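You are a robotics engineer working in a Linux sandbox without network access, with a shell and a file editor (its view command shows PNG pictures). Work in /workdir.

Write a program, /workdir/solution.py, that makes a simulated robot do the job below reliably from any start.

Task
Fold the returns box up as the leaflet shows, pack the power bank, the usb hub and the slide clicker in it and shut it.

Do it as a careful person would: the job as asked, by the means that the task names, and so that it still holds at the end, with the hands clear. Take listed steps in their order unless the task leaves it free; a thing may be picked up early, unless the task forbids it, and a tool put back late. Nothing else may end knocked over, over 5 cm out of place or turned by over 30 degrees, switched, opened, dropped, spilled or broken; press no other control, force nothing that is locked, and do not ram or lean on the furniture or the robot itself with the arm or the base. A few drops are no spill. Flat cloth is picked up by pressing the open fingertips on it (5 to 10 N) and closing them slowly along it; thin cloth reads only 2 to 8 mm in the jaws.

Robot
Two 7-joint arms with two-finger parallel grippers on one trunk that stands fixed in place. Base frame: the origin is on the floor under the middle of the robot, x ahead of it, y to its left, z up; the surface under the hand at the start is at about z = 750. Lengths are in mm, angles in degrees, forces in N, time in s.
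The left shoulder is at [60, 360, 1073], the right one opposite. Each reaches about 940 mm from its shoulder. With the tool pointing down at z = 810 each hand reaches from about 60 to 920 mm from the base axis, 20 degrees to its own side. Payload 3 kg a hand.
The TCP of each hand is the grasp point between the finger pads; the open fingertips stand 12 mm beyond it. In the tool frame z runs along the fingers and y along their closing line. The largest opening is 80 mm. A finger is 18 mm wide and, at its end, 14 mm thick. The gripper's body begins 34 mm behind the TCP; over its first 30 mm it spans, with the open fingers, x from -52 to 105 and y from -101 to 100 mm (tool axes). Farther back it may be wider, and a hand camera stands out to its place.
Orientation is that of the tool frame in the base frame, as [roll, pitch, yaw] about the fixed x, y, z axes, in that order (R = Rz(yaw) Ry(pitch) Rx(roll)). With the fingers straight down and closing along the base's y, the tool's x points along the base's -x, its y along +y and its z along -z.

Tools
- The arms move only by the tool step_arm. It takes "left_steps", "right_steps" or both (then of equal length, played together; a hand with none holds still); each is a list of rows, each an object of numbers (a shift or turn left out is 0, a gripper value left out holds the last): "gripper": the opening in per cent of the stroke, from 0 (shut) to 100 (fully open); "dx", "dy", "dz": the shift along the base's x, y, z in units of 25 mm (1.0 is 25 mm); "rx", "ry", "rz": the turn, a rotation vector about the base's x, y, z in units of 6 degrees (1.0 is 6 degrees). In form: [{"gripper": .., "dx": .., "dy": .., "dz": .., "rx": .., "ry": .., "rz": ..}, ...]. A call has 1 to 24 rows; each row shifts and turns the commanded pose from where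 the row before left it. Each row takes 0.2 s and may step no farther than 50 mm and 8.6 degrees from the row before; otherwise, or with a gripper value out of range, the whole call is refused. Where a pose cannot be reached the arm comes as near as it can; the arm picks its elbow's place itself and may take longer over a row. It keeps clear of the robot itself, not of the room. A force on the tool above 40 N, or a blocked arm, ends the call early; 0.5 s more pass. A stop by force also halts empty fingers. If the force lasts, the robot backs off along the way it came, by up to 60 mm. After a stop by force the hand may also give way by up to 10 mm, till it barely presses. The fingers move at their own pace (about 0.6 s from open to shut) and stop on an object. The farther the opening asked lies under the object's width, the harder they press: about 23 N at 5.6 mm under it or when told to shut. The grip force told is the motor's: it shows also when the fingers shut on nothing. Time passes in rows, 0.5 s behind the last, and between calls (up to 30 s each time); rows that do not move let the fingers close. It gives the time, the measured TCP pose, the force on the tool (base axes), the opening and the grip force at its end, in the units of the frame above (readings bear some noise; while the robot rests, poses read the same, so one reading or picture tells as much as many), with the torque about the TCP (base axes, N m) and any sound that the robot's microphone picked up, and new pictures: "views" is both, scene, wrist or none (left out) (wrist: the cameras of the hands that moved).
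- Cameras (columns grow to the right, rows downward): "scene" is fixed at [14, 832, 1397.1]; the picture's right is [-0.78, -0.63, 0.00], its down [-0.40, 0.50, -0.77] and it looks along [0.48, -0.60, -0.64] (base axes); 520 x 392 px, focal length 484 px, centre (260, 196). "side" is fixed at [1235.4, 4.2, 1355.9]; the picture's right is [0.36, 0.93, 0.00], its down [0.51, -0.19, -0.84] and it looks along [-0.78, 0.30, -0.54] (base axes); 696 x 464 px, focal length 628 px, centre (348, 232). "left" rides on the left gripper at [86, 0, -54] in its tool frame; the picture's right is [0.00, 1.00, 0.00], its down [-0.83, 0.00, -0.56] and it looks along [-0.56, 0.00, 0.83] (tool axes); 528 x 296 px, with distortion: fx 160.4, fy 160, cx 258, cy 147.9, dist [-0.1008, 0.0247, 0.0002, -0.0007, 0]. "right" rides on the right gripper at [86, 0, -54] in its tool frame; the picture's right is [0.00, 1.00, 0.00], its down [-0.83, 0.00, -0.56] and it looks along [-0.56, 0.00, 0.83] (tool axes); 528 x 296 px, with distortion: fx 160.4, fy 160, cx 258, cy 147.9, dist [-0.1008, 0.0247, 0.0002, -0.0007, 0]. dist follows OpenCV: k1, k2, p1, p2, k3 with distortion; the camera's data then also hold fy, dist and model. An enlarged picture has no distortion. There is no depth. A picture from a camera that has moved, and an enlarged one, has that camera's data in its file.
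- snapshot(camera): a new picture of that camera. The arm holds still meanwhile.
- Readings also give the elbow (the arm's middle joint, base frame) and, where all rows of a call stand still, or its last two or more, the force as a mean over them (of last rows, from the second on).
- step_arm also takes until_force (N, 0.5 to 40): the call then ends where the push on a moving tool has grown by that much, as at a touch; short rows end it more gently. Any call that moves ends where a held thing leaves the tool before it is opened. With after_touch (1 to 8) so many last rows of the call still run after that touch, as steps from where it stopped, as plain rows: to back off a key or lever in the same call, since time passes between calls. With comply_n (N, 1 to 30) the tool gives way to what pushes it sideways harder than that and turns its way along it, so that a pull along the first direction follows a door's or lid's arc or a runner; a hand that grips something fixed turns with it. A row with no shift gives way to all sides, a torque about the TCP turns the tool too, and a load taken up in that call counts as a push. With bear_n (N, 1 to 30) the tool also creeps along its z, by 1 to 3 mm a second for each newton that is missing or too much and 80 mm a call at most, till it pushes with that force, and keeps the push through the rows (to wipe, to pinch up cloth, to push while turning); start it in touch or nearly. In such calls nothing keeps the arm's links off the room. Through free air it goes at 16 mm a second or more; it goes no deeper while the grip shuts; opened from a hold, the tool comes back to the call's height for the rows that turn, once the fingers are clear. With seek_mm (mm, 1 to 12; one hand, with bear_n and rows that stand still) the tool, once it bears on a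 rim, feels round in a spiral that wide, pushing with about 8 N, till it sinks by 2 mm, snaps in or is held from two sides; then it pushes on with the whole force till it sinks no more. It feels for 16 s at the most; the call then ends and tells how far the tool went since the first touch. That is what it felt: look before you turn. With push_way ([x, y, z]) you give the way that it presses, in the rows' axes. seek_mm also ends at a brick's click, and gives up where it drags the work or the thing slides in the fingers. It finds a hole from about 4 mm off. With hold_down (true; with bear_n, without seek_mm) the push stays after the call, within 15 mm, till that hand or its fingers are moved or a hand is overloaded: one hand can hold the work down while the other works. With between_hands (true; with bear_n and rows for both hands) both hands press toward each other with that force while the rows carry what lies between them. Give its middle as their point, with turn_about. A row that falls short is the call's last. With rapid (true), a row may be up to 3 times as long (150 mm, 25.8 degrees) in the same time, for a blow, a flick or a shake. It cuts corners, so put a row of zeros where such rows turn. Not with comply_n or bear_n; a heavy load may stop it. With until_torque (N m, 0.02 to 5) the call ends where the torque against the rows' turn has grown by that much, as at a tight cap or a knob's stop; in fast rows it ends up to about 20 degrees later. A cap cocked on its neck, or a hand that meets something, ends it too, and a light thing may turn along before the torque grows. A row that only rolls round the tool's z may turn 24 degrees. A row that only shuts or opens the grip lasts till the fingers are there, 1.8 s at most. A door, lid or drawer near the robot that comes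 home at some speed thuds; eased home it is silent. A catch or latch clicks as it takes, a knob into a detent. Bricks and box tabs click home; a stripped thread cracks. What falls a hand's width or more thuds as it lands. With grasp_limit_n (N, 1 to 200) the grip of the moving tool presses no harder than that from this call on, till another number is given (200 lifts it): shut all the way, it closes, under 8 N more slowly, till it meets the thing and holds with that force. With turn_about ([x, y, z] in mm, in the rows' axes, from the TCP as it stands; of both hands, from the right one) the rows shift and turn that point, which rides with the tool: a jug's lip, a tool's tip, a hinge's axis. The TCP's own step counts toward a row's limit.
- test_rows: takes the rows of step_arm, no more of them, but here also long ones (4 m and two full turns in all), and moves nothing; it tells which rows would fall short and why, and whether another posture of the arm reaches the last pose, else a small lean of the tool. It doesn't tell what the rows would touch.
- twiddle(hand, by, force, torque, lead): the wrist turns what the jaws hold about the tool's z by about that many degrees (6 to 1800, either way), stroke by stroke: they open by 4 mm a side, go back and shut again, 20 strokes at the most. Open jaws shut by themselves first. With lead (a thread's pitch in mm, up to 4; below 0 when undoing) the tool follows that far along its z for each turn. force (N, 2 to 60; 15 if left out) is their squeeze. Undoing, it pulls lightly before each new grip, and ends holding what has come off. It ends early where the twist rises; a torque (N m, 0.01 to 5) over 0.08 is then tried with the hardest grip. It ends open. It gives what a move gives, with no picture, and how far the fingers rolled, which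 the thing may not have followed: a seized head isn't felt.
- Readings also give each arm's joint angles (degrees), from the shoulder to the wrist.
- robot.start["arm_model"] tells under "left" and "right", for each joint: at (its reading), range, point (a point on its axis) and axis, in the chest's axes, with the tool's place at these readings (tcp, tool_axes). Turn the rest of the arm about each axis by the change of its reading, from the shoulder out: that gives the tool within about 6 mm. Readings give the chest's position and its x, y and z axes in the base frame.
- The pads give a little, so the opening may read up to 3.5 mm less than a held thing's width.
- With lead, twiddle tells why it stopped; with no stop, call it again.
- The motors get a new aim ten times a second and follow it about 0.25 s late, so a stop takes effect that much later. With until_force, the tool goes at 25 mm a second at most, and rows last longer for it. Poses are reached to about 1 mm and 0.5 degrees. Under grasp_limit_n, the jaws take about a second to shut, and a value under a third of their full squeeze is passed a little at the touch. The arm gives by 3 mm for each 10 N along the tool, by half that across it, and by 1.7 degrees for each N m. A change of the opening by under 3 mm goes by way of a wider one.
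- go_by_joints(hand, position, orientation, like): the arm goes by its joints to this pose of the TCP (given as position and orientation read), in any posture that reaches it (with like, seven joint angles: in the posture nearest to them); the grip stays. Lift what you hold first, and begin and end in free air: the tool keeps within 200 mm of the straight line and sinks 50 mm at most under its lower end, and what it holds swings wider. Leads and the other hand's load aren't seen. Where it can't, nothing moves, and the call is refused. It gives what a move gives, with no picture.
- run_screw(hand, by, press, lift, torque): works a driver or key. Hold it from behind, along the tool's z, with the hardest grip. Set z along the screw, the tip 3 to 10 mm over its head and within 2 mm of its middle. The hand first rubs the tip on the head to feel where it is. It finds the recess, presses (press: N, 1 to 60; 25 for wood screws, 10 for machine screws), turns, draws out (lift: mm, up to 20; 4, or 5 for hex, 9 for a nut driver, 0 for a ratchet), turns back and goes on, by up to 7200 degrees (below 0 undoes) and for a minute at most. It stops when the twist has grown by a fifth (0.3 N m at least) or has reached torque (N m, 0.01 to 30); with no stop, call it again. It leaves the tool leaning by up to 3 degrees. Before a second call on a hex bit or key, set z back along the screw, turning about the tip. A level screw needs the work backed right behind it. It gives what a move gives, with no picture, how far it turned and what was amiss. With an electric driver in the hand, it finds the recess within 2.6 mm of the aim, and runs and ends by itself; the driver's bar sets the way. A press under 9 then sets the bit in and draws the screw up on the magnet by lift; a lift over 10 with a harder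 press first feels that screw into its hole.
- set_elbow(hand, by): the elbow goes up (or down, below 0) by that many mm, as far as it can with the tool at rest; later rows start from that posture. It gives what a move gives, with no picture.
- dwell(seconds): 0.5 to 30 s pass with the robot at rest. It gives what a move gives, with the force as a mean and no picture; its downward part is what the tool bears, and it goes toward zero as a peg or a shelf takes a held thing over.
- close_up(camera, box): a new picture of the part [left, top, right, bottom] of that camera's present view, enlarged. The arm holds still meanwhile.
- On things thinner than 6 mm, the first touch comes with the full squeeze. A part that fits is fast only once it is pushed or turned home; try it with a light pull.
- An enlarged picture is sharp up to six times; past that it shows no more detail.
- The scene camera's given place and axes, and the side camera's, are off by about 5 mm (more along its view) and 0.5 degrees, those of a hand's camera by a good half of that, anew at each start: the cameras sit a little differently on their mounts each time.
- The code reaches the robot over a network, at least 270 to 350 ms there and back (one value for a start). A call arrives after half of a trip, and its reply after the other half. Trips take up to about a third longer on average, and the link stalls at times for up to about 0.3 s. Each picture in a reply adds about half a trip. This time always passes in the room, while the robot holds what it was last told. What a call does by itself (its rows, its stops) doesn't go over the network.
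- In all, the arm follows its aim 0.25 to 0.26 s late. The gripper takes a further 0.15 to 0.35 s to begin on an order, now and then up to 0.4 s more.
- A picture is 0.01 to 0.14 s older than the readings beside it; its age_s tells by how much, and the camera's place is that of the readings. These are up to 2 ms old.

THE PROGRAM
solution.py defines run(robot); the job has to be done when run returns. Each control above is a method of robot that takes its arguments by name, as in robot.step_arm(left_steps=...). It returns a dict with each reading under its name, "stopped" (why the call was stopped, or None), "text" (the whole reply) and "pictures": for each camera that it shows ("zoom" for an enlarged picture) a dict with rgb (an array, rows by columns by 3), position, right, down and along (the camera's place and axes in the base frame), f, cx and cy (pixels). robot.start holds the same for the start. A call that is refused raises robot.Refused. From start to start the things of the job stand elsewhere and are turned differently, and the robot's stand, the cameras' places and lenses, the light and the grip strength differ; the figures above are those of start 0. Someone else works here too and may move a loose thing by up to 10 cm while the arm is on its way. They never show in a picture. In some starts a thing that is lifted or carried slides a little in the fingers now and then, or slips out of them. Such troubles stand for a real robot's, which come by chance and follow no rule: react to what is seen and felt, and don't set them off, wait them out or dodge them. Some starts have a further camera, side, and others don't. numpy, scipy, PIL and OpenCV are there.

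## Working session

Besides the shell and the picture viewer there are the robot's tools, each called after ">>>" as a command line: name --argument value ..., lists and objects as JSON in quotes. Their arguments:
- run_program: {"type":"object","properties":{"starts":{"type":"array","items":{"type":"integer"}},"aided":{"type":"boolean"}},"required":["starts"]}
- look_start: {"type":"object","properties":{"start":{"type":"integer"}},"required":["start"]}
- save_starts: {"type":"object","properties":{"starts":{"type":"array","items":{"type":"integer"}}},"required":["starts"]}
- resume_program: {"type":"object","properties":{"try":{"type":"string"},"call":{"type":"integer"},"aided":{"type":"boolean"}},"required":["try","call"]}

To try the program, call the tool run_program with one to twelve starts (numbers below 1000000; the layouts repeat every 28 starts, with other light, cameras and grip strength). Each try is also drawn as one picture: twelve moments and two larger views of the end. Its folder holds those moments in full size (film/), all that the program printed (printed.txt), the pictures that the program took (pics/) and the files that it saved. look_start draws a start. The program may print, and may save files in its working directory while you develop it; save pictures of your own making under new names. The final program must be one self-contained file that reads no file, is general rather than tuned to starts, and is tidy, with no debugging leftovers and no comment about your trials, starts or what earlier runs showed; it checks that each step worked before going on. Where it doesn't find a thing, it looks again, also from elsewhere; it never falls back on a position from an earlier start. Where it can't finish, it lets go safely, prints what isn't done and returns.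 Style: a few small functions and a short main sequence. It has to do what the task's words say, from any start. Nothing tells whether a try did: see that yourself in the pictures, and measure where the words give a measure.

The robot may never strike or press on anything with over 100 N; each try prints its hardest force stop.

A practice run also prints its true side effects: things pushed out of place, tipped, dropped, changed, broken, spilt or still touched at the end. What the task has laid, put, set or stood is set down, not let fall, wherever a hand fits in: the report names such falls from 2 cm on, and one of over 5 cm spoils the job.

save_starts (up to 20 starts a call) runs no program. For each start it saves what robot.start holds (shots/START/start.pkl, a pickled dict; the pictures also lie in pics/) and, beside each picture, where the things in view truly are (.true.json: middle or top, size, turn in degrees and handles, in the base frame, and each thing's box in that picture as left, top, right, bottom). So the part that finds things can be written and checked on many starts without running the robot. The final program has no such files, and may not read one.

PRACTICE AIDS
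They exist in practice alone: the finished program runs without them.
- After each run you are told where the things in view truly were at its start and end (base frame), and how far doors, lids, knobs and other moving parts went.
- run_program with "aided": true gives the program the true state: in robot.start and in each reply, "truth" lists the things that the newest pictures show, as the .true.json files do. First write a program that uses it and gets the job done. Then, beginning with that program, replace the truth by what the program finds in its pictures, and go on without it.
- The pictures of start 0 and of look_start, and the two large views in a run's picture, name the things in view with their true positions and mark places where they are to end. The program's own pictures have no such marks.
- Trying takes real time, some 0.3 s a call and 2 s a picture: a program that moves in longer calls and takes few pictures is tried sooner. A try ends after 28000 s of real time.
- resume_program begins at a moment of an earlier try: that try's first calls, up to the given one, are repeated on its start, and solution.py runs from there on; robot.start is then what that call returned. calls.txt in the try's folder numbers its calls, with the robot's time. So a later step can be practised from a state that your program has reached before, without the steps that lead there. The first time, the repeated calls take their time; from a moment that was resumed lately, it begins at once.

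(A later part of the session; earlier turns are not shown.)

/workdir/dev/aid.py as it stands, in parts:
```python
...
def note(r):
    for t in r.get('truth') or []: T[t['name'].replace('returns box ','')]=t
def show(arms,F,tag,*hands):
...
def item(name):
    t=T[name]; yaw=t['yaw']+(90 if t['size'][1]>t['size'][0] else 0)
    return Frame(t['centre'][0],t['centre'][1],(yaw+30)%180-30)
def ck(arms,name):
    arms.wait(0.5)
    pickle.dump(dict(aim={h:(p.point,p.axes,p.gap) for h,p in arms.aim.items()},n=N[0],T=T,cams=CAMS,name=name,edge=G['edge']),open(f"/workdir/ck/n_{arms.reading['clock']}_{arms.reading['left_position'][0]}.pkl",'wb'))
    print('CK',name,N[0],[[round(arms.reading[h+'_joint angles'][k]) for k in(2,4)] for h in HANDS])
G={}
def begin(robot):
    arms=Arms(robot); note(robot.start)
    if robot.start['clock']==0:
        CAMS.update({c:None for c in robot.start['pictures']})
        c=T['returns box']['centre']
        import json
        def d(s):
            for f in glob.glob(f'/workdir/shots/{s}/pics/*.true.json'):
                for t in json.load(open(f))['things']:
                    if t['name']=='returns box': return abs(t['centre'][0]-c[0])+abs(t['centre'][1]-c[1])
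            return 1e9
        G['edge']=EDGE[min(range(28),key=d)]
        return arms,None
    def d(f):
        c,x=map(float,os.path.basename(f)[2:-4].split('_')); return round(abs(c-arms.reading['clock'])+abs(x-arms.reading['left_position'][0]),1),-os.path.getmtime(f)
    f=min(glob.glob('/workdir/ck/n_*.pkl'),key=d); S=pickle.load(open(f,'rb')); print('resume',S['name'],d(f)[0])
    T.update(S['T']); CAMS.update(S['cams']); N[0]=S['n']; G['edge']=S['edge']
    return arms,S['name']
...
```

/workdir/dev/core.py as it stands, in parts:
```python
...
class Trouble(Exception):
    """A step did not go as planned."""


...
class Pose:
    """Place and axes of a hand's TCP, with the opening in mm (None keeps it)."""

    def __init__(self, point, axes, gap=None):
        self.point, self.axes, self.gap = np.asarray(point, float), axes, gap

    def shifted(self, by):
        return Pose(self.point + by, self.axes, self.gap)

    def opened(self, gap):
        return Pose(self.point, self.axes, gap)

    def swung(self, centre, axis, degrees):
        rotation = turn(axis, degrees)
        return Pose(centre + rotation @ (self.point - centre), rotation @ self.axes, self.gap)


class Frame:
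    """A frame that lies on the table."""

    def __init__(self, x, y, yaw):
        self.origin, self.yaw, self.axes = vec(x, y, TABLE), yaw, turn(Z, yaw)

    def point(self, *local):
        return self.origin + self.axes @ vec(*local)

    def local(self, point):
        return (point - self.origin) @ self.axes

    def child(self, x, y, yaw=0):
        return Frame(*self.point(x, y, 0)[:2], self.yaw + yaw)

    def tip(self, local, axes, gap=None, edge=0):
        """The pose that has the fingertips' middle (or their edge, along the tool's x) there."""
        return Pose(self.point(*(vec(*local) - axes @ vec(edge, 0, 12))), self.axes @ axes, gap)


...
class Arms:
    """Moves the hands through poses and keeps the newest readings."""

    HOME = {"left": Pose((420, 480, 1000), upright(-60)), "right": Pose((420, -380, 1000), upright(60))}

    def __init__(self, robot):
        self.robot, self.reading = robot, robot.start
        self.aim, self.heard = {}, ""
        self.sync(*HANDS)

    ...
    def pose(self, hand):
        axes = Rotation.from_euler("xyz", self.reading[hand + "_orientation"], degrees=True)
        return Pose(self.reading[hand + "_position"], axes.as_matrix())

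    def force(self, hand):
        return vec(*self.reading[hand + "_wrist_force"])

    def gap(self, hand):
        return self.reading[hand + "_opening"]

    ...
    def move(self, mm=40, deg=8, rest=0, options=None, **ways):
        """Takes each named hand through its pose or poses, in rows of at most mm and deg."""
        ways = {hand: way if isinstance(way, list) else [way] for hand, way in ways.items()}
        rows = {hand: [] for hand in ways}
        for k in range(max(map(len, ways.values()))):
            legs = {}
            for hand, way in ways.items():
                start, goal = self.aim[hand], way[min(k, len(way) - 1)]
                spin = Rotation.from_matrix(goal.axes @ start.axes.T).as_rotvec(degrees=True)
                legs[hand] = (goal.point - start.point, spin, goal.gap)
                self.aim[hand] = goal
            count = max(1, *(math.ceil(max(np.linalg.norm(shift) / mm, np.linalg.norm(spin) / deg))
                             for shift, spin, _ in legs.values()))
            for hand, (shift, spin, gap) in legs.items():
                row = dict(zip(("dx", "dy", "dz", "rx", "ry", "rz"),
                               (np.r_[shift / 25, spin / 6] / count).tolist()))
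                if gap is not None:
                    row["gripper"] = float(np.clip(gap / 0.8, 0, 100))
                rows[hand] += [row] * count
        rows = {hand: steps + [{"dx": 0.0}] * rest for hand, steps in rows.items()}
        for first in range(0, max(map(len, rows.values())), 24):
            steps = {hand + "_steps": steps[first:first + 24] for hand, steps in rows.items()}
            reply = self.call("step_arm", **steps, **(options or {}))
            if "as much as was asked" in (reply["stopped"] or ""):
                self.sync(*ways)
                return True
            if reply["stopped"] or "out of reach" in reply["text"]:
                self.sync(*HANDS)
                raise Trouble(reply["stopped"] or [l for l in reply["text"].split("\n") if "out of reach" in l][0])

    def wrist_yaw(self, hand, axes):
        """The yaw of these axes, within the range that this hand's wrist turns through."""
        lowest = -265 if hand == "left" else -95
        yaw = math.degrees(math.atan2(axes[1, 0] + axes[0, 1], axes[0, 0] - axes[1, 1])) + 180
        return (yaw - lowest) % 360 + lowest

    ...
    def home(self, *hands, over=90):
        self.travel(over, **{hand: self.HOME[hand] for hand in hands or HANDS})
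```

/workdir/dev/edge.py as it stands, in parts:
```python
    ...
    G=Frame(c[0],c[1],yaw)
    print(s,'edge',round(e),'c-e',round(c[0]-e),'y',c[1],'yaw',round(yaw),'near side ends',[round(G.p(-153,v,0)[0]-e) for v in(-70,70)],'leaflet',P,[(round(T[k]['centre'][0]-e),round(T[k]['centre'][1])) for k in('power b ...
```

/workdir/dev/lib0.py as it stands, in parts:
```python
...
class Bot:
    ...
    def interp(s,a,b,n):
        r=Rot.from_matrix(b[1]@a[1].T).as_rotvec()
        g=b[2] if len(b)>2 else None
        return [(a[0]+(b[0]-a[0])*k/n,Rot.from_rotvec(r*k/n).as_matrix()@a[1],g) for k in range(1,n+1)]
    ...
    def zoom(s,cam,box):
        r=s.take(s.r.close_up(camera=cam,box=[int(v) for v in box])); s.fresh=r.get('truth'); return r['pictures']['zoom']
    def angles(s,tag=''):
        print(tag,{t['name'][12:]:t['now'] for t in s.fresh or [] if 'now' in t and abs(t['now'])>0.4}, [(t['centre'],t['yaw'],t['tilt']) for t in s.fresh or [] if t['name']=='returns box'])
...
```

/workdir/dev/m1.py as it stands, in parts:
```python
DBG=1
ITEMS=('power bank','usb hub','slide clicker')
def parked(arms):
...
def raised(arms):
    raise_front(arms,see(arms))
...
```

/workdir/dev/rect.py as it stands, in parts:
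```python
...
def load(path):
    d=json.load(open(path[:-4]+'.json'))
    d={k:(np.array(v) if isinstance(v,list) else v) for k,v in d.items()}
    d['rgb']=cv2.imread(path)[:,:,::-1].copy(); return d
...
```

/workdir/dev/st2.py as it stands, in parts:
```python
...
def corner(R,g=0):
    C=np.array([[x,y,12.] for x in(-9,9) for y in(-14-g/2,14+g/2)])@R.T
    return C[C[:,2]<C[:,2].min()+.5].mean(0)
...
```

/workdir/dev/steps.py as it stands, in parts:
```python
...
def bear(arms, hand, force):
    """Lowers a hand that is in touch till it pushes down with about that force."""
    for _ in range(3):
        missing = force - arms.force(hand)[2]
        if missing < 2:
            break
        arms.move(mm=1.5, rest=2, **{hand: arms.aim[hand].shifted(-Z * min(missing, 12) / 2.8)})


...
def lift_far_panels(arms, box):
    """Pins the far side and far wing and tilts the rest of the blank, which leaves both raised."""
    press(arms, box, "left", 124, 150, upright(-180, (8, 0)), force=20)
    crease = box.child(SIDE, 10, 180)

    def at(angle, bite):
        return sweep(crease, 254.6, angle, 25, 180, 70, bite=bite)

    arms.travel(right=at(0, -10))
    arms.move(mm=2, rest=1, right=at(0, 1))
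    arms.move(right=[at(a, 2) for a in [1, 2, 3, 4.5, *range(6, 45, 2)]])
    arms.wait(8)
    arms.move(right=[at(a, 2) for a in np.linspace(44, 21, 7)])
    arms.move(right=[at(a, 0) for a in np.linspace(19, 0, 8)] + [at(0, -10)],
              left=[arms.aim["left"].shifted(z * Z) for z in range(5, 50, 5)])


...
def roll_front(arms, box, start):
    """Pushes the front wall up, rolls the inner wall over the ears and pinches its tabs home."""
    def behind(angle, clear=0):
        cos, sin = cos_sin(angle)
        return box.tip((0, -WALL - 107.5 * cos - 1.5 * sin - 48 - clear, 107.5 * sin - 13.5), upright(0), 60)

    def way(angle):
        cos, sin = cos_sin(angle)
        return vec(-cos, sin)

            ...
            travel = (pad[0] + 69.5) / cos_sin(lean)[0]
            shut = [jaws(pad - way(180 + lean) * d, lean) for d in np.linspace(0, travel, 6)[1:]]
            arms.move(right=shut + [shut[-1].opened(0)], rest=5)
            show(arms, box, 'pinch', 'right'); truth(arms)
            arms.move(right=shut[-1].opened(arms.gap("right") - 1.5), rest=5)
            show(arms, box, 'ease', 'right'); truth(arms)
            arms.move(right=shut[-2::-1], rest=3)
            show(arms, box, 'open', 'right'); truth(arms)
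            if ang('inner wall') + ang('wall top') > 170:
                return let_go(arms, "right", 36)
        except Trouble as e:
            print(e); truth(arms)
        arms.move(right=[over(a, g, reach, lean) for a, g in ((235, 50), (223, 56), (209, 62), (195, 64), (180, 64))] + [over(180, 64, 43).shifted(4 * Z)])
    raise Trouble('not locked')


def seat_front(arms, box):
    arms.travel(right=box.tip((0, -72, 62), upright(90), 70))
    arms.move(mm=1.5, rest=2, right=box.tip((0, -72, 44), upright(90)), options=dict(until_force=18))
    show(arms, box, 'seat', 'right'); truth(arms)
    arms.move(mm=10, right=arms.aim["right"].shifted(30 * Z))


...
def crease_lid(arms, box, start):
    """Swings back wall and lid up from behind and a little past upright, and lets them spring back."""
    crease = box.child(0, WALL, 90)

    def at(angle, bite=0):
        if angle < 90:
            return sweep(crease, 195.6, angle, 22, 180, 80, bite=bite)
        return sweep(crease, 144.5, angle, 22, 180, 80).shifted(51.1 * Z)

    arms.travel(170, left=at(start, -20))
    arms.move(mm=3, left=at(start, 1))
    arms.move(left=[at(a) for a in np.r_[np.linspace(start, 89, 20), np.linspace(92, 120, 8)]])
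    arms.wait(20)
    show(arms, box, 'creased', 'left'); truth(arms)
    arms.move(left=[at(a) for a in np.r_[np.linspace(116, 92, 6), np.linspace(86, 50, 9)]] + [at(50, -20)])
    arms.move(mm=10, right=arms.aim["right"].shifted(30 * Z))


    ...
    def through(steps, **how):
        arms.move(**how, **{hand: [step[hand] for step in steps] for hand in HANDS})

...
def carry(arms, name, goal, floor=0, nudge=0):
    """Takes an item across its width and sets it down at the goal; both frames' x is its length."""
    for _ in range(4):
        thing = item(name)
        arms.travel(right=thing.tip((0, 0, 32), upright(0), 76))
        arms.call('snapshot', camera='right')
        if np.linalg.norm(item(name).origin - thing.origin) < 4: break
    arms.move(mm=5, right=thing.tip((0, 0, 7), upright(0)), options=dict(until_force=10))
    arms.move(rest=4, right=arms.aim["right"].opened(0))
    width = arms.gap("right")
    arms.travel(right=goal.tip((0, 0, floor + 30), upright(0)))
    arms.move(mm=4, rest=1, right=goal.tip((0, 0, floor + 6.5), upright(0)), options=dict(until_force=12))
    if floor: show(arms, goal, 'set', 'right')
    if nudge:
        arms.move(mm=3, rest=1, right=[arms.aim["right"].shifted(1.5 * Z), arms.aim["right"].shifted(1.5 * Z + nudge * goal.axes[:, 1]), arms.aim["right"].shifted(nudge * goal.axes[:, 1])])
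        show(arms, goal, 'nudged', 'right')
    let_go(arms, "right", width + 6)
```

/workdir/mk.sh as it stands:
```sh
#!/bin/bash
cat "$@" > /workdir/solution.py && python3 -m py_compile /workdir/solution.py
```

View /workdir/v/flat.png

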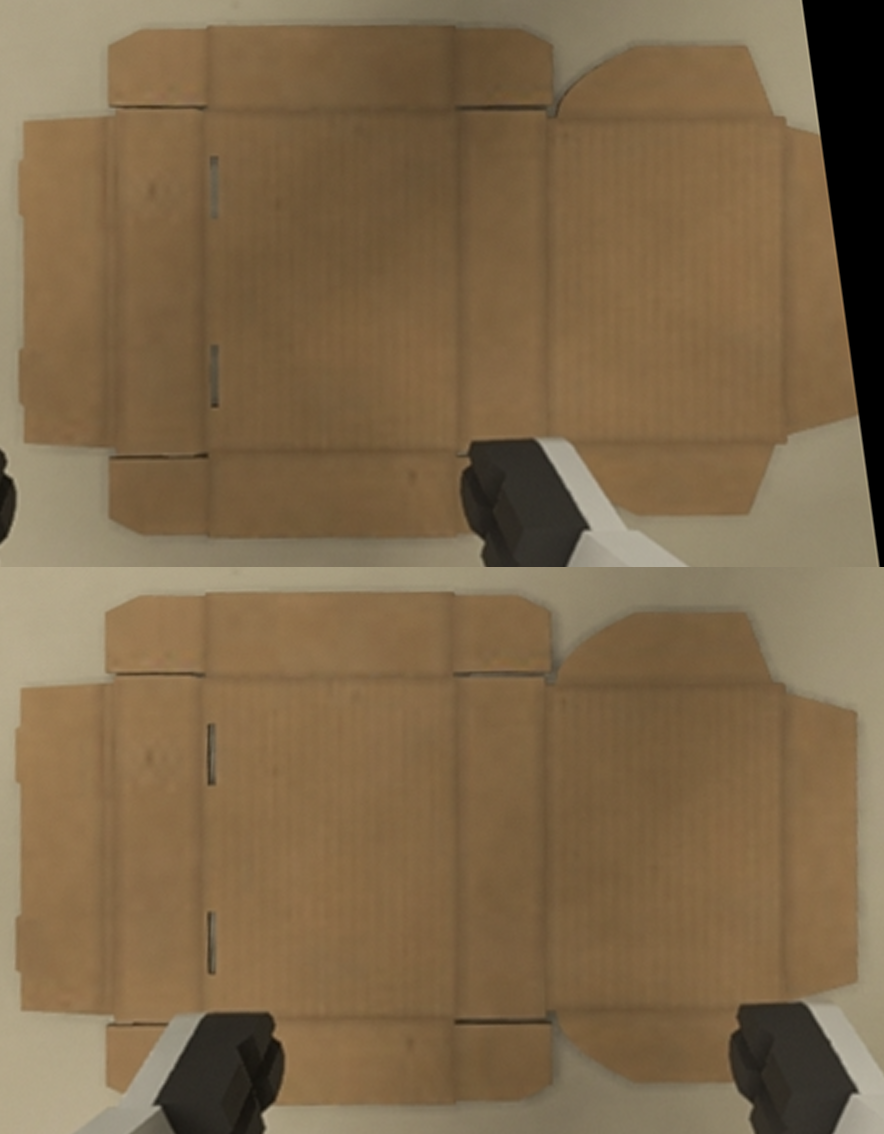

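```bash
mkdir -p /workdir/src && cd /workdir/src && cat > a_core.py <<'E'
"""Folds the returns box, packs the three items in it and shuts it.

Places on the box are given as (u, v, z) from the middle of its base: u across it, v toward
its lid, z up from the table. While it is folded, its "near" side faces the robot.
"""
import math
from collections import namedtuple

import cv2
import numpy as np
from scipy.spatial.transform import Rotation

TABLE = 750.0
X, Y, Z = np.eye(3)
HANDS = ("left", "right")


class Trouble(Exception):
    """A step did not go as planned."""


# ---------------------------------------------------------------- geometry

def vec(*values):
    return np.array(values, float)


def cos_sin(degrees):
    return vec(math.cos(math.radians(degrees)), math.sin(math.radians(degrees)))


def heading(way):
    return math.degrees(math.atan2(way[1], way[0]))


def turn(axis, degrees):
    return Rotation.from_rotvec(np.divide(axis, np.linalg.norm(axis)) * math.radians(degrees)).as_matrix()


def upright(yaw, lean=(0, 0)):
    """Fingers down, the camera looking toward yaw, the wrist leaning by so many degrees toward x and y."""
    axes = turn(Z, yaw) @ np.diag([-1.0, 1.0, -1.0])
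    amount = math.hypot(*lean)
    return turn([-lean[1], lean[0], 0], amount) @ axes if amount else axes


class Pose:
    """Place and axes of a hand's TCP, with the opening in mm (None keeps it)."""

    def __init__(self, point, axes, gap=None):
        self.point, self.axes, self.gap = np.asarray(point, float), axes, gap

    def shifted(self, by):
        return Pose(self.point + by, self.axes, self.gap)

    def opened(self, gap):
        return Pose(self.point, self.axes, gap)

    def swung(self, centre, axis, degrees):
        rotation = turn(axis, degrees)
        return Pose(centre + rotation @ (self.point - centre), rotation @ self.axes, self.gap)


class Frame:
    """A frame that lies on the table."""

    def __init__(self, x, y, yaw):
        self.origin, self.yaw, self.axes = vec(x, y, TABLE), yaw, turn(Z, yaw)

    def point(self, *local):
        return self.origin + self.axes @ vec(*local)

    def local(self, point):
        return (point - self.origin) @ self.axes

    def child(self, x, y, yaw=0):
        return Frame(*self.point(x, y, 0)[:2], self.yaw + yaw)

    def toward(self, goal, share):
        x, y, _ = self.origin + share * (goal.origin - self.origin)
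        return Frame(x, y, self.yaw + share * (goal.yaw - self.yaw))

    def tip(self, local, axes, gap=None, edge=0):
        """The pose that has the fingertips' middle (or their edge, along the tool's x) there."""
        return Pose(self.point(*(vec(*local) - axes @ vec(edge, 0, 12))), self.axes @ axes, gap)

    def touch(self, local, axes, gap, way):
        """The pose that has the fingertips' foremost edge or corner, in that way, there."""
        corners = np.array([[x, y, 12] for x in (-9, 9) for y in (-14 - gap / 2, 14 + gap / 2)]) @ axes.T
        foremost = corners[corners @ way > max(corners @ way) - 0.5].mean(0)
        return Pose(self.point(*(vec(*local) - foremost)), self.axes @ axes, gap)


# ---------------------------------------------------------------- arms

class Arms:
    """Moves the hands through poses and keeps the newest readings."""

    def __init__(self, robot):
        self.robot, self.reading = robot, robot.start
        self.aim, self.clicks = {}, 0
        self.sync(*HANDS)

    def call(self, control, **arguments):
        try:
            reply = getattr(self.robot, control)(**arguments)
        except self.robot.Refused as refusal:
            self.sync(*HANDS)
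            raise Trouble(str(refusal))
        if "left_position" in reply:
            self.reading = reply
        self.clicks += sum(line.count("click") for line in reply["text"].split("\n") if line.startswith("heard"))
        return reply

    def pose(self, hand):
        axes = Rotation.from_euler("xyz", self.reading[hand + "_orientation"], degrees=True)
        return Pose(self.reading[hand + "_position"], axes.as_matrix())

    def force(self, hand):
        return vec(*self.reading[hand + "_wrist_force"])

    def gap(self, hand):
        return self.reading[hand + "_opening"]

    def sync(self, *hands):
        self.aim.update({hand: self.pose(hand) for hand in hands})

    def wait(self, seconds):
        self.call("dwell", seconds=seconds)

    def rows(self, ways, mm, deg):
        """The rows that take each hand through its poses, the hands keeping step."""
        rows = {hand: [] for hand in ways}
        for k in range(max(map(len, ways.values()))):
            legs = {}
            for hand, way in ways.items():
                start, goal = self.aim[hand], way[min(k, len(way) - 1)]
                spin = Rotation.from_matrix(goal.axes @ start.axes.T).as_rotvec(degrees=True)
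                legs[hand] = (goal.point - start.point, spin, goal.gap)
                self.aim[hand] = goal
            count = max(1, *(math.ceil(max(np.linalg.norm(shift) / mm, np.linalg.norm(spin) / deg))
                             for shift, spin, _ in legs.values()))
            for hand, (shift, spin, gap) in legs.items():
                row = dict(zip(("dx", "dy", "dz", "rx", "ry", "rz"), (np.r_[shift / 25, spin / 6] / count).tolist()))
                if gap is not None:
                    row["gripper"] = float(np.clip(gap / 0.8, 0, 100))
                rows[hand] += [row] * count
        return rows

    def move(self, mm=40, deg=8, rest=0, until=None, **ways):
        """Takes each named hand through its pose or poses; true if it ended at a touch of `until` newtons."""
        ways = {hand: way if isinstance(way, list) else [way] for hand, way in ways.items()}
        rows = {hand: steps + [{"dx": 0.0}] * rest for hand, steps in self.rows(ways, mm, deg).items()}
        for first in range(0, max(map(len, rows.values())), 24):
            steps = {hand + "_steps": steps[first:first + 24] for hand, steps in rows.items()}
            reply = self.call("step_arm", **steps, **({"until_force": until} if until else {}))
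            short = [line for line in reply["text"].split("\n") if "out of reach" in line]
            if "as much as was asked" in (reply["stopped"] or ""):
                self.sync(*ways)
                return True
            if reply["stopped"] or short:
                self.sync(*HANDS)
                raise Trouble(reply["stopped"] or short[0])
        return False

    def follow(self, stages, **how):
        """Moves both hands through a list of pairs of poses."""
        self.move(**how, **{hand: [stage[hand] for stage in stages] for hand in HANDS})

    def travel(self, over=90, exact=True, **goals):
        """Up to this height over the table, across, and down to poses in free air."""
        ways = {}
        for hand, goal in goals.items():
            start, height = self.aim[hand], TABLE + over + 12
            up, across = (np.r_[end.point[:2], max(end.point[2], height)] for end in (start, goal))
            yaw = (wrist_yaw(hand, start.axes) + wrist_yaw(hand, goal.axes)) / 2
            ways[hand] = [Pose(up, start.axes), Pose((up + across) / 2, upright(yaw), goal.gap),
                          Pose(across, goal.axes, goal.gap), goal]
        self.move(rest=1, **ways)
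        if exact:
            self.sync(*goals)
            self.move(**goals)

    def bear(self, hand, force):
        """Lowers a hand that is in touch till it pushes down with about that force."""
        for _ in range(3):
            missing = force - self.force(hand)[2]
            if missing < 2:
                break
            self.move(mm=1.5, rest=2, **{hand: self.aim[hand].shifted(-Z * min(missing, 12) / 2.8)})

    def let_go(self, hand, gap=40):
        self.move(rest=3, **{hand: self.aim[hand].opened(gap)})
        self.move(mm=15, **{hand: self.aim[hand].shifted(45 * Z)})

    def back_off(self):
        """After trouble: eases both grips and draws the hands back and up."""
        for hand in HANDS:
            try:
                self.move(rest=3, **{hand: self.aim[hand].opened(self.gap(hand) + 16)})
                back = self.aim[hand].shifted(-25 * self.aim[hand].axes[:, 2])
                self.move(mm=6, **{hand: [back, back.shifted(35 * Z)]})
            except Trouble as trouble:
                print(f"The {hand} hand could not back off: {trouble}")


def wrist_yaw(hand, axes):
    """The yaw of these axes, within the range that this hand's wrist turns through."""
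    lowest = -265 if hand == "left" else -95
    yaw = heading((axes[0, 0] - axes[1, 1], axes[1, 0] + axes[0, 1])) + 180
    return (yaw - lowest) % 360 + lowest


# ---------------------------------------------------------------- the things

SIDE, WALL, EAR, WING, FLAP, HIGH = 101.6, 76.5, 73.2, 97.0, 270.6, 51.1
CARD_TINT = vec(0.16, 0.21)

# A tint is the log of red over green and of green over blue, less the table's.
Item = namedtuple("Item", "name length width height chamfer tint")
ITEMS = (Item("power bank", 92, 44, 20, 3, vec(-0.43, -0.53)),
         Item("usb hub", 96, 34, 19, 2, vec(-0.03, -0.10)),
         Item("slide clicker", 100, 36, 20, 9, vec(0.85, 0.02)))


def cut_blank():
    """Each panel's parent, the way outward from its crease, and its flat outline, which starts on the crease."""
    def band(v0, v1, half0, half1):
        return [(-half0, v0), (half0, v0), (half1, v1), (-half1, v1)]

    panels = {"base": (None, Y, band(-WALL, WALL, SIDE, SIDE)),
              "front wall": ("base", -Y, band(-WALL, -127.6, 103, 103)),
              "wall top": ("front wall", -Y, band(-127.6, -134.4, 100, 100)),
              "inner wall": ("wall top", -Y, band(-134.4, -185, 99.5, 96)),
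              "back wall": ("base", Y, band(WALL, 127.7, 103, 103)),
              "lid": ("back wall", Y, band(127.7, FLAP, 98, 98)),
              "flap": ("lid", Y, band(FLAP, 313, 92, 81))}
    side = np.array([(SIDE, -73.5), (SIDE, 73.5), (153, 73.5), (153, -73.5)])
    wing = np.array([(WING, 134), (108, 137), (118, 143), (131, 158), (141, 181), (141, 247), (WING, 263)])
    ear = np.array([(105, EAR), (151, EAR), (151, 112), (141, 132), (105, 132)])
    for name, u in (("near", -1), ("far", 1)):
        panels[name + " side"] = ("base", u * X, side * (u, 1))
        panels[name + " wing"] = ("lid", u * X, wing * (u, 1))
        for end, v in (("front", -1), ("back", 1)):
            panels[f"{name} {end} ear"] = (name + " side", v * Y, ear * (u, v))
    return panels


PANELS = cut_blank()


def prism(outline, height):
    return np.array([(x, y, z) for z in (0, height) for x, y in outline])


def item_solid(item, place, floor=0):
    x, y, cut = item.length / 2, item.width / 2, item.chamfer
    outline = [(a * corner[0], b * corner[1]) for a in (-1, 1) for b in (-1, 1) for corner in ((x - cut, y), (x, y - cut))]
    return prism(outline, item.height) @ place.axes.T + place.point(0, 0, floor)


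class Box(Frame):
    """The box's place and, by each panel's name, the angle of its crease."""

    def __init__(self, x, y, yaw, angles=None):
        super().__init__(x, y, yaw)
        self.angles = {**dict.fromkeys(PANELS, 0.0), **(angles or {})}

    def __getitem__(self, panel):
        return self.angles[panel]

    def changed(self, angles=None, place=None):
        place = place or self
        return Box(*place.origin[:2], place.yaw, {**self.angles, **(angles or {})})

    def solids(self):
        """The corners of every panel, in the base frame."""
        placed, solids = {None: (self.axes, self.origin)}, []
        for name, (parent, outward, outline) in PANELS.items():
            axes, origin = placed[parent]
            fold, crease = turn((outward[1], -outward[0], 0), self[name]), vec(*outline[0], 1.5)
            placed[name] = axes @ fold, origin + axes @ (crease - fold @ crease)
            solids.append(prism(outline, 3) @ placed[name][0].T + placed[name][1])
        return solids
E
cat > c_steps.py <<'E'


# ---------------------------------------------------------------- ways to handle card

def press(arms, box, hand, u, v, axes, gap=80, force=18, level=3):
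    """Holds the card down with the fingertips."""
    arms.travel(**{hand: box.touch((u, v, level + 7), axes, gap, -Z)})
    arms.move(mm=1.5, rest=2, **{hand: box.touch((u, v, level - 4), axes, gap, -Z)})
    arms.bear(hand, force)


def pinch(arms, hand, pose, gap=50):
    """Straddles an upright panel from above and shuts on it."""
    arms.travel(80, **{hand: pose.opened(gap)})
    arms.move(rest=2, **{hand: [pose.opened(g) for g in (50, 38, 26, 16, 8, 0) if g < gap]})
    if not 1 < arms.gap(hand) < 15:
        raise Trouble("the panel is not in the fingers")


def sweep(crease, length, angle, lean, gap, yaw=180, deep=14, bite=0):
    """The pose whose fingers' sides hold a panel at that angle; the crease's x points outward."""
    along, under, finger = cos_sin(angle), cos_sin(angle - 90), cos_sin(90 - lean)
    x, z = (length - bite) * along + 1.5 * under - deep * (finger if angle < 90 - lean else along)
    axes = upright(yaw, (lean, 0))
    return crease.tip((x, 0, z + 1.5), axes, gap, edge=-9 * np.sign(axes[0, 0]))


def fold(arms, hand, crease, length, start, top, gap, leans, yaw=180, overhangs=False, hold=25):
    """Takes a panel by its raised or overhanging edge, bends it to `top` and holds it there to set the crease."""
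    def at(angle, bite=0):
        deep = 14 if overhangs or angle > 45 else min(14, length * cos_sin(angle)[1] - 3)
        return sweep(crease, length, angle, np.interp(angle, [100, 150], leans), gap, yaw, deep, bite)

    if start < 40:
        arms.travel(62, **{hand: at(start, -10)})
        arms.move(mm=2, rest=1, **{hand: at(start, 2)})
    else:
        start -= 15
        arms.travel(75, **{hand: at(start, -3)})
    angle = min(top + 4, 162)
    rise = [at(a, max(0, 1 - (a - start) / 15)) for a in np.arange(start + 3, angle - 2, 4)]
    arms.move(rest=2, **{hand: rise + [at(angle)]})
    for _ in range(3):
        step = at(top + 1).point - at(top).point
        short = (at(top).point - arms.pose(hand).point) @ step / (step @ step)
        if short < 1.5:
            break
        angle += min(5, short)
        arms.move(mm=2, rest=2, **{hand: at(angle)})
    arms.wait(hold)
    arms.move(**{hand: [at(a) for a in np.arange(top - 5, top / 2 - 6, -6)]})


def slide_blank(arms, box, goal):
    """Slides the flat blank over the table under both hands' fingertips."""
    def at(share, height):
        place = box.toward(goal, share)
        return {"left": place.tip((40, 200, height), upright(-90), 0),
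                "right": place.tip((-72, -160, height), upright(90), 0)}

    arms.travel(50, **at(0, 10))
    arms.move(mm=1.5, rest=2, **at(0, -1))
    arms.follow([at(share, -1) for share in (0.25, 0.5, 0.75, 1)], mm=1.8)
    arms.move(mm=5, **at(1, 20))


def slide_tray(arms, box, goal):
    """Takes the tray by its front wall and slides it to the goal."""
    def at(share):
        return box.toward(goal, share).tip((0, -73, 34), upright(180), 0)

    pinch(arms, "right", at(0), 40)
    count = int(abs(goal.yaw - box.yaw) + np.linalg.norm(goal.origin - box.origin) / 2) // 5 + 3
    arms.move(right=[at(share).shifted(Z) for share in np.linspace(0, 1, count)] + [at(1)])
    arms.let_go("right", 36)


# ---------------------------------------------------------------- folding the box up

def raise_far_panels(arms, box):
    """Pins the far side and far wing and tilts the rest of the blank, which leaves both raised."""
    def at(angle, bite):
        return sweep(box.child(SIDE, 10, 180), 254.6, angle, 25, 70, bite=bite)

    press(arms, box, "left", 124, 150, upright(-180, (8, 0)), force=20)
    arms.travel(right=at(0, -10))
    arms.move(mm=2, rest=1, right=at(0, 1))
    arms.move(right=[at(a, 2) for a in [1, 2, 3, 4.5, *range(6, 45, 2)]])
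    arms.wait(8)
    arms.move(right=[at(a, 2) for a in np.linspace(44, 21, 7)])
    arms.move(right=[at(a, 0) for a in np.linspace(19, 0, 8)] + [at(0, -10)],
              left=[arms.aim["left"].shifted(z * Z) for z in range(5, 50, 5)])


def fold_near_side(arms, box):
    press(arms, box, "left", 60, 45, upright(-90, (0, 25)), gap=40)
    fold(arms, "right", box.child(-SIDE, -10, 180), 51.4, box["near side"], 151, 70, (25, 10), overhangs=True)


def fold_far_side(arms, box):
    press(arms, box, "right", -55, -20, upright(0, (0, -15)), gap=40, force=20)
    fold(arms, "left", box.child(SIDE, 10), 51.4, box["far side"], 151, 70, (10, 10), yaw=0)


def fold_ear(arms, box, hand, side, end, start):
    """Pinches an ear of an upright side and swings it in."""
    def at(angle):
        cos, sin = cos_sin(angle)
        return box.tip((side * (SIDE - 50 * sin), end * (EAR + 50 * cos), 29), upright(end * (side * angle - 90)), 0)

    pinch(arms, hand, at(start))
    arms.move(**{hand: [at(a) for a in np.linspace(start, 151, 25)[1:]]})
    arms.wait(20)
    arms.move(**{hand: [at(a) for a in np.linspace(151, 90, 9)[1:]]})
    arms.let_go(hand, 30)


def fold_ears(arms, box, hand, end):
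    for side, name in ((1, "far"), (-1, "near")):
        angle = box[f"{name} {'front' if end < 0 else 'back'} ear"]
        if angle < 60:
            fold_ear(arms, box, hand, side, end, angle)


def fold_front_ears(arms, box):
    press(arms, box, "left", 0, 215, upright(-90), force=16)
    fold_ears(arms, box, "right", -1)


def fold_back_ears(arms, box):
    press(arms, box, "right", 0, -160, upright(90), force=16)
    fold_ears(arms, box, "left", 1)


def raise_front(arms, box):
    """Tips the tray back by its far side to get behind the front strip's edge, and raises that."""
    wall = box.tip((SIDE, 42, 25), upright(-90, (0, 20)), 0)

    def tipped(angle):
        return wall.swung(box.point(0, WALL, 1.5), -box.axes[:, 0], angle)

    def at(angle, bite=0):
        return sweep(box.child(25, -WALL, -90), 107.5, angle, 15, 80, bite=bite)

    pinch(arms, "left", wall)
    arms.move(left=[tipped(a) for a in np.linspace(0, 9, 5)])
    arms.travel(right=at(14, -12))
    arms.move(mm=2, rest=1, right=at(14, 2.5))
    arms.move(left=[tipped(a) for a in np.linspace(9, 0, 7)], right=[at(a, 2.5) for a in np.linspace(14, 21, 7)])
    arms.move(rest=3, right=[at(a, max(0, 2.5 - (a - 21) / 15)) for a in np.linspace(24, 82, 17)])
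    arms.move(right=[at(a) for a in np.linspace(80, 38, 7)] + [at(38, -20)])
    arms.let_go("left", 50)


def roll_front(arms, box):
    """Pushes the front wall up, rolls the inner wall over the ears and pinches its tabs into their slots."""
    def way(angle):
        return cos_sin(180 - angle)

    def behind(angle, clear=0):
        v, z = 107.5 * way(angle) + 1.5 * way(angle - 90)
        return box.tip((0, v - WALL - 48 - clear, z - 13.5), upright(0), 60)

    def pad(angle):
        """Where the inner fingertip meets the inner wall when that points at this angle."""
        reach = np.interp(angle, [130, 180], [36, 41])
        return (vec(-WALL - 12 * np.clip((190 - angle) / 40, 0, 1), 52.6) + 6.8 * way(min(188, angle / 2 + 75))
                + reach * way(angle) + 0.5 * way(angle - 90))

    def jaws(inner, lean, gap=None):
        """The inner fingertip at that place; without a gap, the outer finger on the front wall."""
        across = way(180 + lean)
        gap = gap or (inner - vec(-WALL - 1.5, 52.6)) @ across
        return box.tip((0, *(inner - across * gap / 2)), upright(0, (0, lean)), gap)

    def over(angle, gap=None):
        return jaws(pad(angle), np.clip(angle - 195, 0, 20), gap)

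    press(arms, box, "left", 0, 150, upright(-90, (0, 15)), force=16)
    arms.travel(120, right=behind(box["front wall"], 8))
    arms.move(rest=1, right=[behind(a) for a in np.linspace(box["front wall"], 86, 9)]
              + [over(a, 64) for a in range(90, 196, 7)])
    arms.move(rest=3, right=[over(202, 64), over(209, 60), over(216, 56), over(223, 51), over(231), over(240)])
    stroke = (pad(240)[0] + 69.5) / cos_sin(20)[0]
    shut = [jaws(pad(240) - way(200) * d, 20) for d in np.linspace(0, stroke, 6)[1:]]
    arms.move(rest=5, right=shut + [shut[-1].opened(0)])
    arms.move(rest=5, right=shut[-1].opened(arms.gap("right") - 1.5))
    arms.move(rest=3, right=shut[-2::-1])
    arms.let_go("right", 36)


def seat_tabs(arms, box):
    """Presses on the top of the front wall till its tabs click home."""
    arms.travel(right=box.tip((0, -72, 62), upright(90), 70))
    arms.move(mm=1.5, rest=2, until=18, right=box.tip((0, -72, 44), upright(90)))
    arms.move(mm=10, right=arms.aim["right"].shifted(30 * Z))


def fold_far_wing(arms, box):
    """The wings are bent only just past upright: their spring is what holds the lid shut."""
    press(arms, box, "right", -38, 200, upright(0, (-20, 0)))
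    fold(arms, "left", box.child(WING, 214), 44, box["far wing"], 100, 30, (12, 12), hold=10)


def fold_near_wing(arms, box):
    press(arms, box, "left", 56, 262, upright(-90, (0, 22)), gap=24, force=20)
    fold(arms, "right", box.child(-WING, 203, 180), 44, box["near wing"], 102, 20, (25, 25), overhangs=True, hold=10)


def raise_flap(arms, box):
    """Tilts the box by its far wing with the flap's edge on the table, which leaves the flap raised."""
    wing = box.tip((WING, 236, 4.5), upright(90, (0, 4)), 0)

    def at(angle):
        return wing.swung(box.point(0, FLAP, 1.5), -box.axes[:, 0], angle).shifted(box.axes[:, 1] * angle / 5)

    pinch(arms, "left", wing, 72)
    arms.move(left=[at(a) for a in np.linspace(0, 50, 18)])
    arms.wait(8)
    arms.move(left=[at(a) for a in np.linspace(50, 0, 15)])
    arms.let_go("left", 60)


def fold_flap(arms, box):
    """The flap is bent nearly double, so that it stays turned in enough to pass the front wall."""
    press(arms, box, "right", 0, 160, upright(90, (0, -8)))
    fold(arms, "left", box.child(0, FLAP, 90), 42.4, box["flap"], 163, 70, (20, 20))


# ---------------------------------------------------------------- shutting it

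def hold_tray(arms, box):
    press(arms, box, "right", 0, -74, upright(90, (0, -40)), force=16, level=54)


def raise_lid(arms, box):
    """Lifts the lid by its far wing, which leaves it standing clear of the table."""
    wing = box.tip((WING, 230, 19), upright(90, (0, 25)), 0)

    def at(angle):
        return wing.swung(box.point(0, WALL, 1.5), box.axes[:, 0], angle)

    hold_tray(arms, box)
    pinch(arms, "left", wing, 72)
    arms.move(left=[at(a) for a in np.linspace(0, 58, 20)])
    arms.wait(8)
    arms.move(left=[at(a) for a in np.linspace(58, 28, 8)])
    arms.let_go("left", 60)


def crease_lid(arms, box):
    """Swings back wall and lid up from behind and a little past upright, and lets them spring back."""
    crease, start = box.child(0, WALL, 90), box["back wall"] + 0.75 * box["lid"]

    def at(angle, bite=0):
        if angle < 90:
            return sweep(crease, 195.6, angle, 22, 80, bite=bite)
        return sweep(crease, 144.5, angle, 22, 80).shifted(HIGH * Z)

    hold_tray(arms, box)
    arms.travel(170, left=at(start, -20))
    arms.move(mm=3, left=at(start, 1))
    arms.move(left=[at(a) for a in np.r_[np.linspace(start, 89, 20), np.linspace(92, 120, 8)]])
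    arms.wait(20)
    arms.move(left=[at(a) for a in np.r_[np.linspace(116, 92, 6), np.linspace(86, 50, 9)]] + [at(50, -20)])
    arms.move(mm=10, right=arms.aim["right"].shifted(30 * Z), left=arms.aim["left"].shifted(70 * Z))


def tuck_lid(arms, box):
    """Pushes both wings in and carries the lid down between the fingertips."""
    def at(wall, lid, share=1, clear=0):
        poses = {}
        for hand, side, name in zip(HANDS, (-1, 1), ("near wing", "far wing")):
            angle = box[name] + share * (97 - box[name])
            out, depth = 23 * cos_sin(angle) + 1.5 * cos_sin(angle - 90)
            v, z = (WALL, 1.5) + HIGH * cos_sin(wall) + 116 * cos_sin(wall + lid) + depth * cos_sin(wall + lid + 90)
            axes = turn(Z, 15 * side) @ upright(90, (45 * side, 0))
            poses[hand] = box.touch((side * (WING + out + clear), v, z), axes, 0, -side * X)
        return poses

    start = box["back wall"], box["lid"]
    way = np.array([start, (start[0] + 14, start[1] + 4), (76, 27), (84, 35), (85, 48), (83, 66), (81, 84)])
    arms.travel(230, **at(*start, 0, 30))
    arms.follow([at(*start, 0, 2)], mm=7)
    arms.follow([at(*start, share) for share in np.linspace(0, 1, 10)], rest=2)
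    arms.follow([at(*(a + share * (b - a))) for a, b in zip(way, way[1:]) for share in np.linspace(0, 1, 7)[1:]], rest=1)
    arms.follow([at(*way[-1], 1, 30)], mm=4)


def press_lid(arms, box):
    """Pushes the lid down till it is level with the walls."""
    arms.travel(130, right=box.tip((0, -52, 100), upright(90), 80))
    arms.move(mm=2.5, rest=2, until=12, right=box.tip((0, -52, 53.5), upright(90)))
    arms.wait(10)
    arms.move(mm=4, right=arms.aim["right"].shifted(30 * Z))
E
cat > b_vision.py <<'E'


# ---------------------------------------------------------------- seeing

CAMERA = vec(86, 0, -54)
CAMERA_AXES = np.array([[0, 1, 0], [-0.83, 0, -0.56], [-0.56, 0, 0.83]]).T


def looking(camera, target):
    """The hand's pose that has its camera at that place and the target in view beside the fingers."""
    way = np.subtract(target, camera)
    yaw, slant = heading(way), heading((-way[2], math.hypot(*way[:2]))) - 20
    axes = upright(yaw, -slant * cos_sin(yaw))
    return Pose(camera - axes @ CAMERA, axes, 80)


class Eyes:
    def __init__(self, arms):
        self.arms = arms

    def shoot(self, hand, points=None):
        """An enlarged picture of these points, or of all that the hand's camera sees."""
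        frame = vec(10, 0, 518, 285)
        if points is not None:
            pose = self.arms.pose(hand)
            local = ((points - pose.point) @ pose.axes - CAMERA) @ CAMERA_AXES
            pixels = 160 * local[:, :2] / local[:, 2:] + (258, 148)
            frame = np.clip(np.r_[pixels.min(0) - 10, pixels.max(0) + 10], 0, (528, 296, 528, 296))
        return View(hand, self.arms.call("close_up", camera=hand, box=frame.round().astype(int).tolist())["pictures"]["zoom"])

    def from_home(self, box):
        """Both hands go to their places beside the box and take a picture of it."""
        corners = np.vstack(box.solids())
        middle = (corners.min(0) + corners.max(0)) / 2
        cameras = {"left": vec(440, 520, TABLE + 420), "right": vec(440, -340, TABLE + 420)}
        self.arms.travel(max(90, corners[:, 2].max() - TABLE + 40), exact=False,
                         **{hand: looking(camera, middle + 0.12 * (camera - middle) * (1, 1, 0)) for hand, camera in cameras.items()})
        return [self.shoot(hand, corners) for hand in HANDS]

    def from_above(self, box, hand):
        views = []
        for u in (-120, 120):
            self.arms.travel(exact=False, **{hand: looking(box.point(u, 60, 370), box.point(-u / 20, 60, 0))})
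            views.append(self.shoot(hand, np.vstack(box.solids())))
        return views
E
cat > ../dev/w1.py <<'E'

# ---- dev wrapper: truth-driven, records pictures
import pickle, glob, json, time
np.set_printoptions(precision=1, suppress=True, linewidth=200)
EDGE=[307,377,320,277,420,317,427,480,440,267,330,367,370,420,370,313,403,427,327,310,383,420,327,427,320,433,413,437]
T={}; LOG=[]; N=[0]
def note(r):
    for t in r.get('truth') or []: T[t['name'].replace('returns box ','').replace('left ','near ').replace('right ','far ').replace('lid w','w').replace('lid f','f')]=t
_call=Arms.call
def _c(self,control,**a):
    r=_call(self,control,**a); note(r); N[0]+=1; return r
Arms.call=_c
class View:
    def __init__(s,hand,pic): s.hand=hand; s.pic=pic
def tbox():
    b=T['returns box']; return Box(*b['centre'][:2],b['yaw'],{k:T[k]['now'] for k in PANELS if k in T})
def titem(it):
    t=T[it.name]; yaw=t['yaw']+(90 if t['size'][1]>t['size'][0] else 0)
    return Frame(t['centre'][0],t['centre'][1],(yaw+30)%180-30)
def rec(arms,tag,views):
    LOG.append(dict(tag=tag,views=[(v.hand,v.pic) for v in views],T=dict(T),pose={h:(arms.reading[h+'_position'],arms.reading[h+'_orientation']) for h in HANDS}))
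    pickle.dump(LOG,open('log.pkl','wb'))
def look(arms,eyes,old,guess,tag):
    v=eyes.from_home(guess); b=tbox(); rec(arms,tag,v)
    print(tag,N[0],arms.reading['clock'],b.origin[:2],b.yaw,{k:round(a) for k,a in b.angles.items() if abs(a-old[k])>1.5},[[round(arms.reading[h+'_joint angles'][k]) for k in(2,4)] for h in HANDS],arms.clicks)
    return b
def carry(arms,eyes,it,goal,floor=0,nudge=0):
    for _ in range(4):
        thing=titem(it)
        arms.travel(right=thing.tip((0,0,34),upright(0),76))
        rec(arms,'hover '+it.name,[eyes.shoot('right',item_solid(it,thing)*1.0)])
        arms.call('snapshot',camera='right')
        if np.linalg.norm(titem(it).origin-thing.origin)<4: break
        print('moved',it.name,titem(it).origin-thing.origin)
    arms.move(mm=5,right=thing.tip((0,0,7),upright(0)),until=10)
    arms.move(rest=4,right=arms.aim['right'].opened(0))
    width=arms.gap('right')
    arms.travel(68 if floor else 38,right=goal.tip((0,0,floor+30),upright(0)))
    arms.move(mm=4,rest=1,right=goal.tip((0,0,floor+6.5),upright(0)),until=12)
    if nudge: arms.move(mm=3,rest=1,right=[arms.aim['right'].shifted(b) for b in(1.5*Z,1.5*Z+nudge*goal.axes[:,1],nudge*goal.axes[:,1])])
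    arms.let_go('right',width+6)
def attempt(arms,tag,f,*a):
    try: f(arms,*a)
    except Trouble as e:
        print('TROUBLE',tag,e,[np.round(arms.reading[h+k]).tolist() for h in HANDS for k in('_position','_joint angles')]); arms.back_off()
def run(robot):
    arms=Arms(robot); eyes=Eyes(arms); note(robot.start); c=T['returns box']['centre']
    def d(s):
        for f in glob.glob(f'/workdir/shots/{s}/pics/*.true.json'):
            for t in json.load(open(f))['things']:
                if t['name']=='returns box': return abs(t['centre'][0]-c[0])+abs(t['centre'][1]-c[1])
        return 1e9
    edge=EDGE[min(range(28),key=d)]
    arms.travel(exact=False,left=looking(vec(520,540,1170),vec(520,300,TABLE)),right=looking(vec(540,-430,1110),vec(540,-230,TABLE)))
    v=[eyes.shoot(h) for h in HANDS]
    arms.travel(exact=False,right=looking(vec(540,-200,1110),vec(540,0,TABLE))); v.append(eyes.shoot('right')); rec(arms,'survey',v)
    for k,it in enumerate(sorted(ITEMS,key=lambda i:T[i.name]['centre'][0])):
        attempt(arms,'park',carry,eyes,it,Frame(max(edge+60,380)+90*k,-330,90))
    goal=Frame(edge+np.interp(edge,[400,480],[117,90]),np.interp(edge,[300,480],[20,60]),0)
    box=look(arms,eyes,tbox(),tbox(),'parked')
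    for k in range(5):
        if abs(box.origin[0]-goal.origin[0])<6 and abs(box.origin[1]-goal.origin[1])<20 and abs(box.yaw)<2: break
        attempt(arms,'slide',slide_blank,box,goal); box=look(arms,eyes,box,box.changed(place=goal),'slid')
    for h in HANDS:
        rec(arms,'above',eyes.from_above(box,h)); box=look(arms,eyes,box,box,'cal')
    def go(box,f,want,*a,place=None):
        for k in range(2):
            attempt(arms,f.__name__,f,box,*a)
            box=look(arms,eyes,box,box.changed({n:e for n,(l,e) in want.items()},place),f.__name__)
            if all(box[n]>=l for n,(l,e) in want.items()): return box
        raise Trouble('failed '+f.__name__)
    try:
        for f,want in [(raise_far_panels,{'far side':(10,17),'far wing':(10,17)}),(fold_near_side,{'near side':(83,90)}),(fold_far_side,{'far side':(83,90)}),
          (fold_front_ears,{'near front ear':(70,90),'far front ear':(70,90)}),(fold_back_ears,{'near back ear':(70,90),'far back ear':(70,90)}),(raise_front,{'front wall':(20,36)}),
          (roll_front,{'front wall':(85,90),'wall top':(65,80),'inner wall':(80,100)}),(seat_tabs,{'wall top':(83,87)}),(fold_far_wing,{'far wing':(45,58)}),(fold_near_wing,{'near wing':(45,58)}),
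          (raise_flap,{'flap':(12,20)}),(fold_flap,{'flap':(97,102)})]:
            box=go(box,f,want)
        for it,u,nudge in zip(ITEMS,(-47,11,52),(0,17,0)):
            attempt(arms,'pack',carry,eyes,it,box.child(u,2,90),3,nudge); box=look(arms,eyes,box,box,'pack')
        arms.travel(exact=False,right=looking(box.point(0,-100,300),box.point(0,0,0))); rec(arms,'inside',[eyes.shoot('right',box.solids()[0])])
        print([box.local(titem(i).origin)[:2] for i in ITEMS]); box=look(arms,eyes,box,box,'packed')
        box=go(box,raise_lid,{'back wall':(12,23)}); box=go(box,crease_lid,{'back wall':(38,46),'lid':(5,13)})
        end=Frame(max(edge+110,420),0,-90); box=go(box,slide_tray,{},end,place=end)
        box=go(box,tuck_lid,{'back wall':(75,88),'lid':(60,75),'near wing':(80,88),'far wing':(80,88)}); box=go(box,press_lid,{'lid':(87,90)})
    except Trouble as e: print('END',e)
E
cd .. && ./mk.sh src/a_core.py src/b_vision.py src/c_steps.py dev/w1.py
```

```text
(no output)
```

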